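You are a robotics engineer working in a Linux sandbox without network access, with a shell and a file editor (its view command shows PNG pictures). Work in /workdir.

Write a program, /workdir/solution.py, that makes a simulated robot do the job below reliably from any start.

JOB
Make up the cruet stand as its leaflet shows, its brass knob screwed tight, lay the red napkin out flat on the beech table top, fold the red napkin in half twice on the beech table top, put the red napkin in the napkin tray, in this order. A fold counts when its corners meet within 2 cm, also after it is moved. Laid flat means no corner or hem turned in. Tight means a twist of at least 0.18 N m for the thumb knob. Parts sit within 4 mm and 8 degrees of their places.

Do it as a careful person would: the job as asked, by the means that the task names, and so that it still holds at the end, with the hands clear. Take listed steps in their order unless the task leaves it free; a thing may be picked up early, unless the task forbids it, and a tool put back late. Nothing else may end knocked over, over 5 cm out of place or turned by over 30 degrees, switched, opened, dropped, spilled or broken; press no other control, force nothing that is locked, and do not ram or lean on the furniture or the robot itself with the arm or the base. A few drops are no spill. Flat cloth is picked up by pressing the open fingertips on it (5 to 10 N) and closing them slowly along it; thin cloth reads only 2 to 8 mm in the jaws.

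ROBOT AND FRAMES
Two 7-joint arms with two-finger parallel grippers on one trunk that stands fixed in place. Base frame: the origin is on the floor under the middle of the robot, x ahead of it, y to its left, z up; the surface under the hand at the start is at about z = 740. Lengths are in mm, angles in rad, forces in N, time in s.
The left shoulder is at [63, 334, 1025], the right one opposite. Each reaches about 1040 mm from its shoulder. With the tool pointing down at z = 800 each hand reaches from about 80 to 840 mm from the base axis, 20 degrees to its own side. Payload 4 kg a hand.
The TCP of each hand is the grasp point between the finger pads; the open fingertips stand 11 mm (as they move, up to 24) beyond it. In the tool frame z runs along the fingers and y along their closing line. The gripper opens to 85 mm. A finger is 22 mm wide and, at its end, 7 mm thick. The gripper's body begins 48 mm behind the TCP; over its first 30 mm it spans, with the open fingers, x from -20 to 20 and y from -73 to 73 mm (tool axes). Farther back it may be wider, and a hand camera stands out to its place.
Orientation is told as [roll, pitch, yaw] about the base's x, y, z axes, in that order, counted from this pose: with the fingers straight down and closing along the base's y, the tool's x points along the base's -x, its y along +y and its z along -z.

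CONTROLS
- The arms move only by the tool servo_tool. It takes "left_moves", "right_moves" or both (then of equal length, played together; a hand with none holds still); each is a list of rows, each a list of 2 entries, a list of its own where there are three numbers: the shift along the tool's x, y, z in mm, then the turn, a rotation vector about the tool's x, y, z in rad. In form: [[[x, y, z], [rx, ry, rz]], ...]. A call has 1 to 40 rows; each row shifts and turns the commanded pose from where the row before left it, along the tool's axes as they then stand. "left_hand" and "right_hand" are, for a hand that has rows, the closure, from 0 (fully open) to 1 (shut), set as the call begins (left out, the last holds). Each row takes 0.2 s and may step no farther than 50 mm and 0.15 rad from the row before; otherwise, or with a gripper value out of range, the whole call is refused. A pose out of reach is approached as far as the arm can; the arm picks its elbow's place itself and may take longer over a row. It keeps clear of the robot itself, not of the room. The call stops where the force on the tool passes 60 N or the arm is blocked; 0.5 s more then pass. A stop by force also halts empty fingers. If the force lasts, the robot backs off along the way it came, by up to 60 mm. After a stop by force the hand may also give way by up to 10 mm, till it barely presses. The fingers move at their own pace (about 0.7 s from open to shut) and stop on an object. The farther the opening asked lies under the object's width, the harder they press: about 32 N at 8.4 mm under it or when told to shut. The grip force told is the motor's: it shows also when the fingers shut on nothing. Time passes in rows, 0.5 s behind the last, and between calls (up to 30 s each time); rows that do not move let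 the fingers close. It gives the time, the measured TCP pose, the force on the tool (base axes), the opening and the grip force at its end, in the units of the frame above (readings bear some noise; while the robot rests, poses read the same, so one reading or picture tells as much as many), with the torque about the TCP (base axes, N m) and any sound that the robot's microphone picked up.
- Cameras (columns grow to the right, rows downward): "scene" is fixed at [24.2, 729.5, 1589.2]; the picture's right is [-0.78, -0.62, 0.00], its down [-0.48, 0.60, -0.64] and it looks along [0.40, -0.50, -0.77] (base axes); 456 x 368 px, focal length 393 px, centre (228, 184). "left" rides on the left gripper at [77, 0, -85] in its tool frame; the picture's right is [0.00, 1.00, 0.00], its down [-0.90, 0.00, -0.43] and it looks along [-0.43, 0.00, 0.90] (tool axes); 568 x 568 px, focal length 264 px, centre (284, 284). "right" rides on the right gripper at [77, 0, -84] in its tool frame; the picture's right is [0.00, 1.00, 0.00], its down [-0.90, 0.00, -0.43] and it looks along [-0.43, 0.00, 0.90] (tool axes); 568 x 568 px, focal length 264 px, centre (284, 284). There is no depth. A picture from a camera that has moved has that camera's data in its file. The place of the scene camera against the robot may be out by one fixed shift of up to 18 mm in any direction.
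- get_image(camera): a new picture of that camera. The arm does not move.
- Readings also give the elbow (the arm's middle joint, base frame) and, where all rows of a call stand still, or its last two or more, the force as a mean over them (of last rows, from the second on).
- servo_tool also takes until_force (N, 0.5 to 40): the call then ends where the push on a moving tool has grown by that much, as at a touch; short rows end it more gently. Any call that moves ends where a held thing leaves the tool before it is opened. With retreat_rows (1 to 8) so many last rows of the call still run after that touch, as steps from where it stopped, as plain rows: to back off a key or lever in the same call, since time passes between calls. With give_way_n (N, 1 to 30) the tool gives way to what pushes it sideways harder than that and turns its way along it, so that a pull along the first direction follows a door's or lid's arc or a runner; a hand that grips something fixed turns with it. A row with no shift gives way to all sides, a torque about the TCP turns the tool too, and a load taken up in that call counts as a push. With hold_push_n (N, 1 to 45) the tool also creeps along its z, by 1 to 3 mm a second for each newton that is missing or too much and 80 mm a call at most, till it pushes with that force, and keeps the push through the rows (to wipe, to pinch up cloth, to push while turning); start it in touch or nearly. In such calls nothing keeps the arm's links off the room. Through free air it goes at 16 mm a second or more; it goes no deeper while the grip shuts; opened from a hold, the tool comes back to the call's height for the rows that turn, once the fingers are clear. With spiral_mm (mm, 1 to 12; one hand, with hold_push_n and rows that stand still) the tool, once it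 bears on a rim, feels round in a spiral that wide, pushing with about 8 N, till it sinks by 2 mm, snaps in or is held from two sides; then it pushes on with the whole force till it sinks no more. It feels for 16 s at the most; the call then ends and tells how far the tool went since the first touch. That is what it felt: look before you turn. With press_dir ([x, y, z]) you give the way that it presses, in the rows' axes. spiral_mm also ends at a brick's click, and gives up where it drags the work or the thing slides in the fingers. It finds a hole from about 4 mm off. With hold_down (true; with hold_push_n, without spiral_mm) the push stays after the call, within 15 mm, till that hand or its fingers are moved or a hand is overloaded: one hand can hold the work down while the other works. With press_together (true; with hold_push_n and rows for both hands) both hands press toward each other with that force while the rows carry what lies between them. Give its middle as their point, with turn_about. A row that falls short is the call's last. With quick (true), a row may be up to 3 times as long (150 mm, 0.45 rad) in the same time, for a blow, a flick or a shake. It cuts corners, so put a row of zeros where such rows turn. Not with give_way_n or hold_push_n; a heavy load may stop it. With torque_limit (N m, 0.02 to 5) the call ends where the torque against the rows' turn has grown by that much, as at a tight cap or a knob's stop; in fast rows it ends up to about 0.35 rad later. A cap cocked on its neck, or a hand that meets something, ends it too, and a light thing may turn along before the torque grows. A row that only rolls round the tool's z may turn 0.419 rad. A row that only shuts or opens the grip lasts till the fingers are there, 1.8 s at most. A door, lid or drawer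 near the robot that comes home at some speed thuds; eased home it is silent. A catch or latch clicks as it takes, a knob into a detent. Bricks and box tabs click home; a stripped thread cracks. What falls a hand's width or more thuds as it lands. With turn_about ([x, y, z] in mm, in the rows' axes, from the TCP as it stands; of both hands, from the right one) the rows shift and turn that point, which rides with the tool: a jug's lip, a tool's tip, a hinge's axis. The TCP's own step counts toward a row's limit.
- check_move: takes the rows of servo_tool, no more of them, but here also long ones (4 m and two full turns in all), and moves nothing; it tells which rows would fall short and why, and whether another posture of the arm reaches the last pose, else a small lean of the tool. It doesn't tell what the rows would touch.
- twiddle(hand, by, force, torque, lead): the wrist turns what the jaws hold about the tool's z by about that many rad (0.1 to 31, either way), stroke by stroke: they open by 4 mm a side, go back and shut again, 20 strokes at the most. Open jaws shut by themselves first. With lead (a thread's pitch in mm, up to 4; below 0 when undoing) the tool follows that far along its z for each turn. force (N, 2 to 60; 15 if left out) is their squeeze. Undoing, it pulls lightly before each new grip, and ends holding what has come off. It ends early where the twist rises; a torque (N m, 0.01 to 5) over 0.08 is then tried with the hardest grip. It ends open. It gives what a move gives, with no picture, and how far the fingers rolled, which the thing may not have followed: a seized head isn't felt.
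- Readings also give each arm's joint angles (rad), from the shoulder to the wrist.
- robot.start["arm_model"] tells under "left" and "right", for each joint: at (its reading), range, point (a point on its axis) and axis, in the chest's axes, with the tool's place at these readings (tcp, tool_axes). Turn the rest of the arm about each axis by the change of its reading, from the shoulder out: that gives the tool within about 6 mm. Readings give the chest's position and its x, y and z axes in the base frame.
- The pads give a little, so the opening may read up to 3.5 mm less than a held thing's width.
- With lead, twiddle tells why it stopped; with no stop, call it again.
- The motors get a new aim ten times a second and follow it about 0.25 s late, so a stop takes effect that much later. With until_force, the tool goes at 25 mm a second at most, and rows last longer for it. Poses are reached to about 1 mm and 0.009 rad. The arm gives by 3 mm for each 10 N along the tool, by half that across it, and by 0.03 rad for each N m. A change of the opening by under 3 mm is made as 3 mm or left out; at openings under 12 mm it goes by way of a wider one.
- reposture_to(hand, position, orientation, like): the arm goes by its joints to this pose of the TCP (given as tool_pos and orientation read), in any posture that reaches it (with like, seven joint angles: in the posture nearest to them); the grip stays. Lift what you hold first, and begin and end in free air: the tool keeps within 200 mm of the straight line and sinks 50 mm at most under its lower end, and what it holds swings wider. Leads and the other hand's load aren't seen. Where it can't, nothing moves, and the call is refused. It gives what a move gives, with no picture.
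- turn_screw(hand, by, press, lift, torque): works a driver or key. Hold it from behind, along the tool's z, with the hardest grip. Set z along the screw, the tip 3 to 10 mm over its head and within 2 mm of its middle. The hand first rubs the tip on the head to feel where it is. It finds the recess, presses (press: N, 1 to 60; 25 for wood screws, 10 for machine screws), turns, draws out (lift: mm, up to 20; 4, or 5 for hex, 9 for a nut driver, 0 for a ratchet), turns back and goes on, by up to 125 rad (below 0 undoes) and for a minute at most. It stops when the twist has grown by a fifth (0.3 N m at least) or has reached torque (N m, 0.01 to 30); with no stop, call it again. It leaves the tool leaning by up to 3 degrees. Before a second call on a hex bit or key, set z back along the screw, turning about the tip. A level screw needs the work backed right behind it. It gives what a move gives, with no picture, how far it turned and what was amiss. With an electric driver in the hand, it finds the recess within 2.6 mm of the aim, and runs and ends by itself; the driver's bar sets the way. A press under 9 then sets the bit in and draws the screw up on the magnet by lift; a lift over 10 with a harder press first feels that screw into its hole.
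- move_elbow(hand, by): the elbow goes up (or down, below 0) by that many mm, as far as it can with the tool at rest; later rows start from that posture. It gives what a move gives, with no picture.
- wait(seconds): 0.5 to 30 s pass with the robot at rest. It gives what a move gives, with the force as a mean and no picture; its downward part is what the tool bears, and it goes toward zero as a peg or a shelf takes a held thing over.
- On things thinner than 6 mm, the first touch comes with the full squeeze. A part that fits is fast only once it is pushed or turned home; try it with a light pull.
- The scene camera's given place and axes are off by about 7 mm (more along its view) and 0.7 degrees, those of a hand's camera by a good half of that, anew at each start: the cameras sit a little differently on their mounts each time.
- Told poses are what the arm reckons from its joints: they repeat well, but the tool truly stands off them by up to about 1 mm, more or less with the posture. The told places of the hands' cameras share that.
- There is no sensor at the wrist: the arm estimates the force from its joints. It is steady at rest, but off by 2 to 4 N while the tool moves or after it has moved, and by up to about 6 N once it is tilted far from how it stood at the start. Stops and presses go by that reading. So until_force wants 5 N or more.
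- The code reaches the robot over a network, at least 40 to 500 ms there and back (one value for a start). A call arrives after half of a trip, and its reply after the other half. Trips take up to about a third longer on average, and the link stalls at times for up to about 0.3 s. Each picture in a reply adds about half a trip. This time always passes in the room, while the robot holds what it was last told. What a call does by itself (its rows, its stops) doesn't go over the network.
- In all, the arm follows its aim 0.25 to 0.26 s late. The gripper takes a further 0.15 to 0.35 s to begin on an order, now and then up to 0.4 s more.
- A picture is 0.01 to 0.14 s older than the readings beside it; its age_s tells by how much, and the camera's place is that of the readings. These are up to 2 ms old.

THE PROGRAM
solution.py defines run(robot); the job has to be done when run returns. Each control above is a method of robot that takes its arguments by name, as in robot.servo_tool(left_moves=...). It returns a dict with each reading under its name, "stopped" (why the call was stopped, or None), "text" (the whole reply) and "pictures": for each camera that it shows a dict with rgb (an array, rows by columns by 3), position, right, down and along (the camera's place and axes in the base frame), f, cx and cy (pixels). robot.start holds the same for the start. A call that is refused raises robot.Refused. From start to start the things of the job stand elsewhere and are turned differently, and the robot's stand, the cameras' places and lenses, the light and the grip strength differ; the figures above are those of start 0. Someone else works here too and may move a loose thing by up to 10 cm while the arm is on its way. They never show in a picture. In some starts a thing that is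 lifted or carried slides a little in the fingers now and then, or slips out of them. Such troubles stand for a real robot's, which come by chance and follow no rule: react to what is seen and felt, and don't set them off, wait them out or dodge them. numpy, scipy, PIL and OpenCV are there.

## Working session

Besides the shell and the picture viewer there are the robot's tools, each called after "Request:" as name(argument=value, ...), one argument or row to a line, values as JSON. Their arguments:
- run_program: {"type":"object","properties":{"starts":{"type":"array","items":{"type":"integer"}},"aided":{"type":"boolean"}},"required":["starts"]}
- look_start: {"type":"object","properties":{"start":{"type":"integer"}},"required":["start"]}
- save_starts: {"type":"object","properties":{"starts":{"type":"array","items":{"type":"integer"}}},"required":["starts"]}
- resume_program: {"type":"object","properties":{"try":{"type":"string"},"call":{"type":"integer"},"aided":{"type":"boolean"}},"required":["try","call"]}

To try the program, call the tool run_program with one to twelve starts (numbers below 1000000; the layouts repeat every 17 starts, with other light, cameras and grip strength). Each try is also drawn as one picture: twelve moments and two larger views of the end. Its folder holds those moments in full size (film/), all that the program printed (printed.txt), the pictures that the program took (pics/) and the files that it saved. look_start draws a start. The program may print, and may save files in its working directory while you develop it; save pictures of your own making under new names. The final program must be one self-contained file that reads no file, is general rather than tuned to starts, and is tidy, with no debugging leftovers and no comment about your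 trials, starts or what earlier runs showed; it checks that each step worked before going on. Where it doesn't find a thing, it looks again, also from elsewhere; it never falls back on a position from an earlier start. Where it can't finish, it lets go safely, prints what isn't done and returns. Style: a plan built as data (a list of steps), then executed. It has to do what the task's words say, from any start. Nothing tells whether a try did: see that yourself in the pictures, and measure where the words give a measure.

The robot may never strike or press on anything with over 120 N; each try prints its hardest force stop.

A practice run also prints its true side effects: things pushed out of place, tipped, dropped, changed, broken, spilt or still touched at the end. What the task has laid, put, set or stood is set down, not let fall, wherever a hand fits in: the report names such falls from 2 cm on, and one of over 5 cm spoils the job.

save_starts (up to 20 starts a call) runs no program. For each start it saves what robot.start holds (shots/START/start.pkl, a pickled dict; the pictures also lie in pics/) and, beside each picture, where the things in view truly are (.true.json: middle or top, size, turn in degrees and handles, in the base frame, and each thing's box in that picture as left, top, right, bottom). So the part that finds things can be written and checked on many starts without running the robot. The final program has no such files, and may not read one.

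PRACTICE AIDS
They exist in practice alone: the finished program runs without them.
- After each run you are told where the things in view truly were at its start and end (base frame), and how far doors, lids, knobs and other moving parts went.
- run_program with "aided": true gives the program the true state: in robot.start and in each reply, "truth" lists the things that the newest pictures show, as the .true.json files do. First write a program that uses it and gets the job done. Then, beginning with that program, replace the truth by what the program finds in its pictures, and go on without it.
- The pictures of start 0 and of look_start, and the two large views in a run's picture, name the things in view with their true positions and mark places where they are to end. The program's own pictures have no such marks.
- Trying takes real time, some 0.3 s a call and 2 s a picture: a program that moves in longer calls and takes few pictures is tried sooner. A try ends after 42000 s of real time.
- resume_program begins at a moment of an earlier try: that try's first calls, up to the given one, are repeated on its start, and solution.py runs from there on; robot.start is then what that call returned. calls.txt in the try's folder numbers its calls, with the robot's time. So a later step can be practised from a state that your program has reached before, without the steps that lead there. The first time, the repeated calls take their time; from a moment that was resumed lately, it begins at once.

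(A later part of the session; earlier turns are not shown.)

View /workdir/v/a.png

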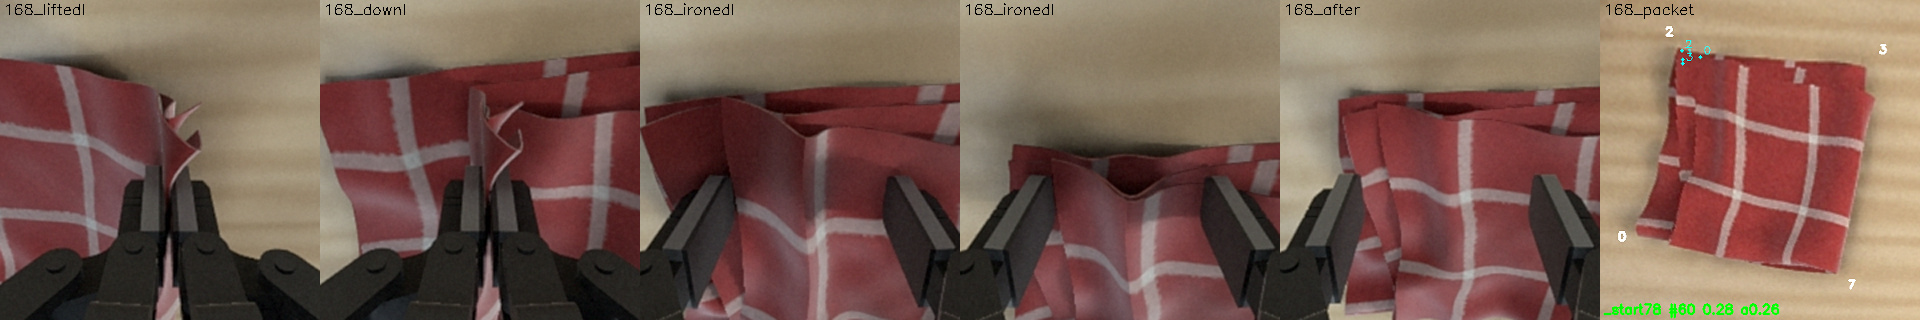

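```bash
cd /workdir && wc -l src/*.py && cat src/h_napkin.py
```

```text
   261 src/a_core.py
   220 src/b_vision.py
   389 src/c_things.py
    70 src/d_place.py
   511 src/e_cruet.py
    65 src/f_boxes.py
   139 src/f_cloth.py
   238 src/g_hands.py
   405 src/h_napkin.py
    71 src/y_plan.py
    38 src/z_dev.py
  2407 total


# ---------------------------------------------------------------- the napkin's steps

HALF = SIDE / 2
DRAWN_HEIGHT, DRAWN_BACK = 135.0, 220.0
HEM_INSET = 40.0  # how far from the hem the end of the strip is held
ROLL = 68.0  # how far that end, turned over and smoothed out, reaches beyond the fingers


class Napkin:
    """Spreading, folding and stowing the napkin."""

    def __init__(self, place, cruet):
        self.place, self.body, self.cruet = place, place.body, cruet
        self.hands = ClothHands(place)
        self.tray = self.basket = self.spot = self.cloth = None
        self.surveys, self.stalls, self.folded = 0, 0, False

    # ---- looking

    def survey(self):
        """Find the tray and the basket, and choose the spot on the beech top with the most room."""
        place = self.place
        aside = 45 * heading(2.4 * self.surveys) * min(self.surveys, 1)
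        self.surveys += 1
        self.body.heeds_losses = False
        place.park("left")
        views = [place.view_from("right", aside + [x, y, 1060], down(0, lean))
                 for x, y, lean in ((420, -350, 0), (420, -50, 0), (600, -50, 0.2), (600, -350, 0.2))]
        if self.spot is None:
            calibrate(place.eyes["right"], views)
        self.tray, self.basket = (find_box(views, kind, place.table) for kind in (TRAY, BASKET))
        spots = mesh(max(place.table.front + 180, 480) + np.arange(0, 30, 10),
                     place.table.left - np.arange(340, 560, 5), LYING).reshape(-1, 3)
        cloud = self.obstacles()
        room = (np.abs(spots[:, None, :2] - cloud[None, cloud[:, 2] < 790, :2]) - [30, 0]).max(2).min(1)
        self.spot = spots[np.argmax(np.minimum(room, 215) - 0.15 * np.abs(spots[:, 1] - 30))]

    def obstacles(self):
        return np.vstack([self.tray.cloud(), self.basket.cloud(), self.cruet.obstacles(None)[::3]])

    def look(self):
        """The napkin as it shows from over the work spot, else from other sides."""
        self.hands.part()
        self.place.park("left")
        views = [self.place.view_from("right", at(self.spot, 1040), TOOL_DOWN)]
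        for aside in ([120, -220, 0], [-60, -220, 0], [0, 120, 0], None):
            try:
                self.cloth = Cloth(views, self.spot, 480)
                if self.cloth.is_whole() or aside is None:
                    return self.cloth
            except Failed:
                if aside is None:
                    raise
            views.append(self.place.view_from("right", at(self.spot + aside, 1060), down(0, 0.2 * (aside[0] > 0))))

    # ---- spreading

    def draw_out(self, box):
        """Drag the napkin from a box onto the work spot by a bit of it that lies in a corner."""
        place, hands, hand = self.place, self.hands, "right"
        yaw = bearing(box.middle - self.body.arms[hand].shoulder)
        views = [place.view_from(hand, at(box.middle - 110 * heading(yaw), 930), down(yaw, 0.25))]
        if box is self.basket:
            box = self.basket = find_box(views, BASKET, place.table)
        heap, goal = Cloth(views, box.middle, 170, box.kind.floor + 8), self.spot + [-135, 165, 0]
        corner = min((box.point(box.kind.half * signs, box.kind.floor) for signs in itertools.product((1, -1), repeat=2)),
                     key=lambda point: apart(point, goal - 65 * LEFTWARD))
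        closing = box.axes[:, 1]
        axes, rim = hands.level_axes(hand, corner, closing), box.cloud()
        spots = heap.plane[::3, ::3].reshape(-1, 3) + UP * (11 * abs(axes[2, 0]) - 8)
        spots = spots[np.all([heap.covers(spots + by * closing) for by in (-20, 0, 20)], 0) & (box.outside_by(spots) < -12)]
        point = next((spot for spot in spots[np.argsort(np.linalg.norm(spots - corner, axis=1))]
                      if clearance(*tips_at(spot, axes, 36), 36, rim) > 7), None)
        if point is None:
            raise Failed(f"the fingers find no place to take the napkin in the {box.kind.name}")
        hands.pinch(heap, {hand: point}, closing, {hand: axes}, 36)
        self.drag(hand, point, closing, goal)

    def drag(self, hand, point, closing, goal, height=75):
        """Draw the pinched napkin to a point of the table, at first so high above it, and let go."""
        hands, way, axes = self.hands, unit(at(goal - point, 0)), self.body.aim[hand][1]
        stops = (at(point + min(9000 / height, apart(point, goal) / 2) * way, TABLE + height),
                 at(goal - min(100, apart(point, goal) / 3) * way, TABLE + max(35, height / 3.6)), at(goal, TABLE + 10))

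        def winds_up(turned):
            poses = [hands.reaching(hand, stop, turned) for stop in stops]
            return any(abs(self.body.foresee(hand, poses[:count])[0][6]) > 2.7 for count in (1, 2, 3))

        yaws = wrap(2 * (bearing(way) - bearing(closing))) / 2 + np.array(sorted(np.arange(-2.4, 2.5, 0.3), key=abs))
        choices = [down(bearing(axes[:, 1]) - np.pi / 2 + yaw) for yaw in yaws if abs(yaw) < 2]
        turned = next(itertools.filterfalse(winds_up, choices), axes)
        hands.lead({hand: at(point, TABLE + height)}, {hand: axes})
        for stop in stops:
            hands.lead({hand: stop}, {hand: turned})
        hands.release(heading(bearing(turned[:, 1])))

    def pinch_axes(self, points):
        """Tool axes with which both hands can pinch at {hand: point}, if there are any."""
        line, cloud = unit(points["left"] - points["right"]), self.obstacles()
        poses = {h: self.hands.reaching(h, points[h], axes, 48) for h, axes in facing(line, ALONG).items()}
        stretch = max(self.body.arms[hand].stretch(*pose) for hand, pose in poses.items())
        if apart(*points.values()) > 170 and (abs(line[0]) < 0.8 or stretch < 0.93) and all(
                points[h][0] > self.place.table.front + 12 and abs(pose[1][2, 1]) < 0.04 and pose[1][2, 2] < -0.93
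                and clearance(*pose, 48, cloud) > 6 for h, pose in poses.items()):
            return {hand: pose[1] for hand, pose in poses.items()}
        return None

    def holds(self, cloth):
        """Pairs of points to lift the napkin by, the best first: neighbouring corners, else tips far apart.

        Hung from opposite corners it would fold onto itself, so a lone corner is taken some way along its edge.
        Where it lies double, the fingers nip the very edge, so as to take only the layer that sticks out."""
        options, pairs = [], list(itertools.permutations(cloth.peaks(), 2))
        double = cloth.area < 0.6 * SIDE ** 2 and (self.stalls or self.folded) or cloth.area < 0.5 * SIDE ** 2
        ends = [id(first) for first, second in pairs if apart(first.point, second.point) > 400]
        for first, second in pairs:
            gap, points = apart(first.point, second.point), [p.point + 36 * p.inward for p in (first, second)]
            line = unit(second.point - first.point)
            likely = first.likeness > 0.45 or cloth.area > 0.65 * SIDE ** 2 or id(second) in ends and cloth.area > 0.4 * SIDE ** 2
            if likely and 0.45 < first.inward @ line < 0.9 and 250 < gap < 345:
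                inward = across(line) * np.sign(across(line) @ first.inward)
                points = [peak.point + along * line + 10 * inward for peak, along in ((first, 35), (second, -35))]
                options.append((1000 + 200 * (first.likeness + second.likeness) - abs(gap - SIDE) / 2,
                                [cloth.edge(point + 15 * inward, -inward) - 3 * inward if double and id(peak) not in ends
                                 else point for peak, point in zip((first, second), points)]))
                continue
            if first.likeness > 0.65 and gap > 345:
                for sign in (1, -1):
                    edge, inward = (turn(UP * side * np.pi / 4) @ first.inward for side in (sign, -sign))
                    length = apart(first.point, cloth.edge(first.point + 12 * first.inward, edge))
                    options.append((gap + length, [first.point + np.clip(length - 22, 21, 105) * edge + 26 * inward, points[1]]))
            options.append((gap, points))
        holds = []
        for _, points in sorted(options, key=lambda option: -option[0]):
            points = dict(zip(HANDS, sorted(points, key=lambda point: -point[1])))
            if apart(*points.values()) > 0.6 * max(apart(*p) for _, p in options) and self.pinch_axes(points) \
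                    and all(max(apart(points[h], other[h]) for h in HANDS) > 40 for other in holds):
                holds.append(points)
        return holds

    def gather(self, cloth):
        """Drag the napkin onto the work spot with one hand, by the bit nearest to where that is to end."""
        goal, cloud = self.spot + [-135, 165, 0], self.obstacles()
        for peak in sorted(cloth.peaks(), key=lambda peak: apart(peak.point, goal) - 1000 * (apart(peak.point, goal) > 150)):
            point, hand = peak.point + 30 * peak.inward, "left" if peak.point[1] > self.spot[1] + 80 else "right"
            axes = self.hands.level_axes(hand, point, peak.inward)
            if point[0] > self.place.table.front + 12 and min(box.outside_by(point) for box in (self.tray, self.basket)) > 0 \
                    and clearance(*tips_at(point, axes, 48), 48, cloud) > 6:
                self.place.park("right" if hand == "left" else "left")
                self.hands.pinch(cloth, {hand: point}, peak.inward, {hand: axes})
                return self.drag(hand, point, peak.inward, goal if apart(point, goal) > 150 else self.spot + [100, -100, 0])
        raise Failed("the fingers find no place to take the napkin")

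    def peel(self, cloth):
        """Nip the edge of a bundle beside its best corner and lift it high, so that its layers fall open."""
        goal, cloud = self.spot + [-135, 165, 0], self.obstacles()
        choices = [(peak, turn(UP * sign * np.pi / 4) @ peak.inward, turn(UP * -sign * np.pi / 4) @ peak.inward)
                   for peak in sorted(cloth.peaks(), key=lambda peak: -peak.likeness) for sign in (1, -1)]
        for peak, edge, inward in choices[self.stalls // 3 % 4:] + choices:
            point = cloth.edge(peak.point + 30 * edge + 30 * inward, -inward) - 3 * inward
            hand = "left" if point[1] > self.spot[1] + 80 else "right"
            axes = self.hands.level_axes(hand, point, edge)
            if point[0] > self.place.table.front + 12 and clearance(*tips_at(point, axes, 48), 48, cloud) > 6:
                self.place.park("right" if hand == "left" else "left")
                self.hands.pinch(cloth, {hand: point}, edge, {hand: axes})
                self.hands.lead({hand: at(point, TABLE + 200)}, {hand: axes})
                return self.drag(hand, self.spot + [130, -130, 0], edge, goal, 340)
        raise Failed("the fingers find no place to take the napkin")

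    def take(self, cloth, points):
        """Pinch the napkin with both hands, closing along the line between them."""
        hands, line = self.hands, unit(points["left"] - points["right"])
        hands.pinch(cloth, points, line, {h: hands.reaching(h, points[h], r, 48)[1] for h, r in facing(line, ALONG).items()})
        DEV(self, "pinched", 2)

    def hang(self, points, widest):
        """Lift the napkin by two points and pull it taut between them over the work spot; tells the hands' distance."""
        hands, span = self.hands, apart(*points.values())
        hands.carry(sum(points.values()) / 2, unit(points["left"] - points["right"]), span, 110, 25)
        hands.carry(self.spot, LEFTWARD, span - 15, 335, 30)
        return hands.tauten(self.spot, 335, widest)

    def draw_down(self, span, way):
        """Lay the hanging napkin onto the work spot, drawing it one way along a lane with room for the hands."""
        hang, cloud = np.interp(span, [240, 340], [SIDE - 25, 235]), self.obstacles()
        start = self.spot - way * (hang - 90)
        start[0] = max(start[0], 305)
        stops = [(start + along * way, height) for along, height in (
            (0, hang + 30), (0, hang - 3), (70, hang - 38), (0.52 * hang, 0.58 * hang), (hang - 30, 60), (hang + 55, 10))]

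        def worth(lane):
            shift, slack = lane
            room = min(clearance(*tips_at(at(middle + (shift + sign * (span - slack + 52) / 2) * LEFTWARD, TABLE + height),
                                          down(np.pi), 52), 52, cloud) for middle, height in stops[3:] for sign in (1, -1))
            return min(room, 20) - 0.02 * abs(shift - max(span / 2 - 130, 0)) - 0.1 * slack

        shift, slack = max(itertools.product(np.arange(-60, 91, 15), (0, 40, 80, 120)), key=worth)
        for middle, height in stops[:-1]:
            self.hands.carry(middle + shift * LEFTWARD, LEFTWARD, span - slack, height)
        self.hands.set_down(stops[-1][0] + shift * LEFTWARD, way, span - slack, (-18, -17, -14, -4, 0))

    def hem(self, cloth, outward):
        """Where the hands take the two corners of the spread napkin's far or near hem."""
        corners = {hand: cloth.corner(outward, sign * cloth.directions()[1]) for hand, sign in SIDES.items()}
        line, outward = crosswise(corners, outward)
        return {h: cloth.edge(corners[h] - 35 * sign * line - 25 * outward, outward) - 10 * outward for h, sign in SIDES.items()}

    def lift_corners(self, cloth, points):
        """Lift two corners a little and set them down again, which lets a tip that was tucked under fall out."""
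        middle, line, span = sum(points.values()) / 2, unit(points["left"] - points["right"]), apart(*points.values()) - 24
        self.take(cloth, points)
        self.hands.carry(middle, line, span + 14, 55)
        self.hands.set_down(middle, across(line), span)

    def lay_flat(self):
        """Hang the napkin up and lay it down till it is spread, with no corner turned in."""
        lifted = False
        for _ in range(14):
            before, cloth = self.cloth, self.look()
            self.stalls = self.stalls + 1 if before and abs(cloth.area - before.area) < 0.06 * SIDE ** 2 else 0
            spread, holds, ahead = cloth.area / SIDE ** 2, self.holds(cloth), cloth.directions()[0]
            flaws = cloth.flaws(np.interp(self.stalls, [6, 14], [0.65, 0.5])) if spread > 0.88 else []
            hems = [hem for hem in (self.hem(cloth, ahead * np.sign(way @ ahead)) for way in flaws) if self.pinch_axes(hem)]
            points = hems[0] if hems else holds[self.stalls // 2 % len(holds)] if holds else None
            DEV(self, "look", 1, cloth, points)
            log(">>   flaws", len(flaws), lifted, [round(p.likeness * 100) for p in cloth.peaks()])
            if spread > 0.915 and not flaws:
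                return
            boxes = [box for box in (self.basket, self.tray) if np.mean(box.outside_by(cloth.outline) < 10) > 0.6]
            lifted = bool(hems) and not lifted
            if boxes:
                self.draw_out(boxes[0])
            elif lifted:
                self.lift_corners(cloth, points)
            elif spread < 0.28 and (self.folded or self.stalls % 3 == 2):
                self.peel(cloth)
            elif points:
                way = AHEAD * np.sign(across(points["left"] - points["right"]) @ (cloth.middle - points["left"]))
                self.take(cloth, points)
                self.draw_down(self.hang(points, 380), way)
            else:
                self.gather(cloth)
            self.folded = self.folded and bool(boxes)
        raise Failed("the napkin would not lie flat")

    # ---- folding

    def corners_ahead(self, expected, way, line, within):
        """The corners that the hands are to fold onto, as their own cameras show them."""
        seen = {h: Cloth([self.place.look(h)], expected[h], 140).tip(way + sign * line) + way for h, sign in SIDES.items()}
        log(">>   goals", *(g.round().astype(int).tolist() for g in seen.values()))
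        return {hand: seen[hand] if apart(seen[hand], expected[hand]) < within else expected[hand] for hand in HANDS}

    def overhang(self, hand, outward, aside):
        """How far a pinched corner, which shows beside the fingers, stands outward of their middle."""
        view, steps = self.place.look(hand), np.arange(-6, 30, 0.5)
        points = at(self.hands.tips(hand), LYING) + steps[:, None, None] * outward + np.arange(10, 22, 0.5)[:, None] * aside
        red = (pick(view.colours()[..., 1], view.project(points)) > TINTS["red"][1][0]).sum(1) > 2
        log(">>   ear", hand, steps[red].max() if red.any() else None)
        return np.clip(steps[red].max(), 3, 22) if red.any() else None

    def fold_once(self):
        """Hang the napkin by its far corners, lay its lower half toward the robot and bring the upper half back over it.

        The upper half ends a little to the left, so that both layers can be scooped up at the right end."""
        hands, points = self.hands, self.hem(self.cloth, self.cloth.directions()[0])
        line, outward = crosswise(points, AHEAD)
        self.take(self.cloth, points)
        tabs = {hand: self.overhang(hand, outward, sign * line) for hand, sign in SIDES.items()}
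        if None in tabs.values() or not all(1.4 < self.body.width(hand) < 2.7 for hand in HANDS):
            hands.unpinch(line)
            raise Failed("the fingers did not take the corners cleanly")
        span = self.hang(points, 270)
        if not 213 < span < 231:
            self.draw_down(span, -AHEAD)
            raise Failed("the fingers took too much or too little of the corners")
        self.folded = True
        drawn = at([max(self.place.table.front + 35, 385), self.spot[1]], LYING)
        for along, height in ((325, 292), (245, 255), (150, 170), (85, DRAWN_HEIGHT), (0, DRAWN_HEIGHT)):
            hands.carry(drawn + along * AHEAD, LEFTWARD, span, height)
        DEV(self, "pulled", 2)
        goals = {hand: drawn + 160 * AHEAD + sign * HALF * LEFTWARD for hand, sign in SIDES.items()}
        for within, stops in ((70, ((102, 115), (55, 72))), (20, ((12, 38),))):
            goals = self.corners_ahead(goals, AHEAD, LEFTWARD, within)
            line, way = crosswise(goals, AHEAD)
            ends = {h: goals[h] - tabs[h] * way + (7 - 46 * sign) * line for h, sign in SIDES.items()}
            line, way = crosswise(ends, AHEAD)
            for back, height in stops:
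                hands.carry(sum(ends.values()) / 2 - back * way, line, span, height, 15)
        hands.set_down(sum(ends.values()) / 2, way, min(span, apart(*ends.values())), (12, 5, 0, 0, 0))

    def take_end(self, cloth):
        """Scoop up the right end of the strip and lift it a little; tells the hands' middle, their line and their distance."""
        hands, (ahead, left) = self.hands, cloth.directions()
        ends = {hand: cloth.corner(-left, sign * ahead) for hand, sign in SIDES.items()}
        line, outward = crosswise(ends, -left)
        sides = {h: cloth.edge(sum(ends.values()) / 2 - 32 * outward, sign * line) for h, sign in SIDES.items()}
        insets = {"left": HEM_INSET, "right": np.clip(apart(*sides.values()) - HEM_INSET - 98, 7, 15)}
        edges = {hand: cloth.edge(sides[hand] - sign * insets[hand] * line, outward) for hand, sign in SIDES.items()}
        hands.scoop(cloth, edges, outward, facing(line, WRISTS_APART))
        held = {hand: at(hands.tips(hand), LYING) for hand in HANDS}
        middle, span = sum(held.values()) / 2, max(apart(*held.values()), 94)
        hands.carry(middle - 10 * outward, line, span, 45, 20, WRISTS_APART)
        DEV(self, "lifted", 2)
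        view = self.place.look("left")
        behind = held["left"] + np.arange(14, 30)[:, None, None] * outward + np.arange(15, 32)[:, None] * line
        log(">>   behind", np.mean(pick(view.colours()[..., 1], view.project(behind)) > TINTS["red"][1][0]).round(2))
        if np.mean(pick(view.colours()[..., 1], view.project(behind)) > TINTS["red"][1][0]) > 0.25:
            hands.carry(middle, line, span, 10, 20, WRISTS_APART)
            hands.release(outward)
            hands.stroke({h: p - 24 * outward + 10 * line + 10 * UP for h, p in held.items()}, outward, facing(line, WRISTS_APART))
            raise Failed("the lower layer stayed on the table")
        return middle, line, span

    def fold_twice(self):
        """Turn the right end of the strip over onto the left end, drawn to the right if that is too far off."""
        hands, (ahead, left) = self.hands, self.cloth.directions()
        goals = {hand: self.cloth.corner(left, sign * ahead) for hand, sign in SIDES.items()}
        cloud = self.cruet.obstacles(None)

        def fits(pull):
            poses = {h: tips_at(at(goals[h] - (pull + 30) * left - 20 * SIDES[h] * ahead, LYING), axes, 76)
                     for h, axes in facing(ahead, WRISTS_APART).items()}
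            return all(self.body.arms[h].stretch(*pose) < 0.97 and clearance(*pose, 76, cloud) > 10 for h, pose in poses.items())

        most = min(goal[1] for goal in goals.values()) - DRAWN_BACK - self.tray.cloud()[:, 1].max() + 20
        pull = next((pull for pull in np.arange(0, most, 10) if fits(pull)), max(most, 0))
        log(">>   pull", pull, most)
        start, line, span = self.take_end(self.cloth)
        if pull:
            goals = {hand: goal - pull * left for hand, goal in goals.items()}
            along = (sum(goals.values()) / 2 - start) @ left - DRAWN_BACK
            hands.carry(start + along * left, line, span, DRAWN_HEIGHT, 15, WRISTS_APART)
            DEV(self, "pulled", 2)
        for back, height, within in ((155, 108, 50), (ROLL + 50, 70, 20), (ROLL + 15, 40, 0), (ROLL, 18, 0)):
            line = unit(ahead + crosswise(goals, left)[0])
            hands.carry(goals["left"] - (HEM_INSET - 3 + span / 2) * line - back * left, line, span, height, 20, WRISTS_APART)
            if within:
                goals = self.corners_ahead(goals, left, ahead, within)
        DEV(self, "down", 2)
        hands.unroll(across(line), line, facing(line, WRISTS_APART))

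    def check_shape(self, length, width):
        """Make sure that the napkin lies as a neat rectangle of this size from left to right and from near to far."""
        cloth = self.look()
        DEV(self, "strip" if length > HALF else "packet", 1, cloth)
        size = np.array([np.ptp(cloth.outline @ way) for way in cloth.directions()[::-1]])
        log(">>   size", size.round(), round(cloth.area / length / width, 2))
        if np.abs(size - [length, width]).max() > 40 or abs(cloth.area / (length * width) - 1) > 0.25:
            raise Failed("the corners of the napkin do not meet")

    # ---- stowing

    def stow(self):
        """Draw the folded napkin by its spine over the tray's rim, low, so that its layers stay together."""
        hands, hand, cloth = self.hands, "right", self.cloth
        if self.tray.outside_by(cloth.outline).max() < 0:
            return
        tray = self.tray = find_box([self.place.view_from(hand, at(self.tray.middle, 1040), TOOL_DOWN)], TRAY, self.place.table)
        ends = {h: cloth.corner(-LEFTWARD, sign * AHEAD) for h, sign in SIDES.items()}
        line, outward = crosswise(ends, -LEFTWARD)
        spine, axes = cloth.edge(sum(ends.values()) / 2 + 8 * line - 25 * outward, outward), down(bearing(line))
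        hands.clasp(cloth, hand, spine, outward, axes)
        yaw = wrap(4 * tray.angle) / 4
        way, goal = heading(yaw - np.pi / 2), tray.middle + 12 * heading(yaw)
        hands.lead({hand: hands.tips(hand) + 25 * outward + 30 * UP}, {hand: axes})
        for along, height in ((-160, 50), (-50, 50), (20, 40), (52, 12)):
            if (goal + along * way - hands.tips(hand)) @ way > 0:
                hands.lead({hand: goal + along * way + height * UP}, {hand: down(yaw)})
                DEV(self, "drag", 2)
        hands.release(way)

    def check_tray(self):
        """Make sure that the napkin lies in the tray, still folded."""
        view = self.place.view_from("right", at(self.tray.middle, 1000), TOOL_DOWN)
        cloth = self.cloth = Cloth([view], self.tray.middle, 200, TRAY.floor + 6)
        DEV(self, "stowed", 1, cloth)
        size = np.array([np.ptp(cloth.outline @ way) for way in cloth.directions()[::-1]])
        log(">>   size", size.round(), round(cloth.area / HALF ** 2, 2))
        if self.tray.outside_by(cloth.outline).max() > 0 or size.max() > HALF + 50:
            raise Failed("the napkin does not lie folded in the tray")

    def let_go(self):
        """Lower what the hands still hold onto the table, and draw them clear."""
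        body, hands = self.body, self.hands
        body.play({hand: [body.aim[hand]] * 3 for hand in HANDS})
        hands.holding = tuple(hand for hand in hands.holding if not hands.empty([hand]))
        here = {hand: hands.tips(hand) for hand in hands.holding}
        axes, height = {h: body.aim[h][1] for h in here}, max((point[2] - TABLE for point in here.values()), default=0)
        if len(here) == 1 and height > 150:
            hand, = here
            hands.part()
            self.place.park("right" if hand == "left" else "left")
            self.drag(hand, self.spot + [130, -130, 0], axes[hand][:, 1], self.spot + [-135, 165, 0], 340)
        elif here:
            hands.holding, middle = (), sum(here.values()) / len(here)
            for goal, level in ((self.spot + 90 * AHEAD, height), (self.spot - 120 * AHEAD, 20)) if height > 150 else ((middle, 20),):
                hands.lead({h: at(p - middle + goal, TABLE + level) for h, p in here.items()}, axes)
        hands.assume(dict(body.aim), 50)
        hands.rise(HANDS, 60)
        hands.part()
        for hand in HANDS:
            self.place.withdraw(hand)
```

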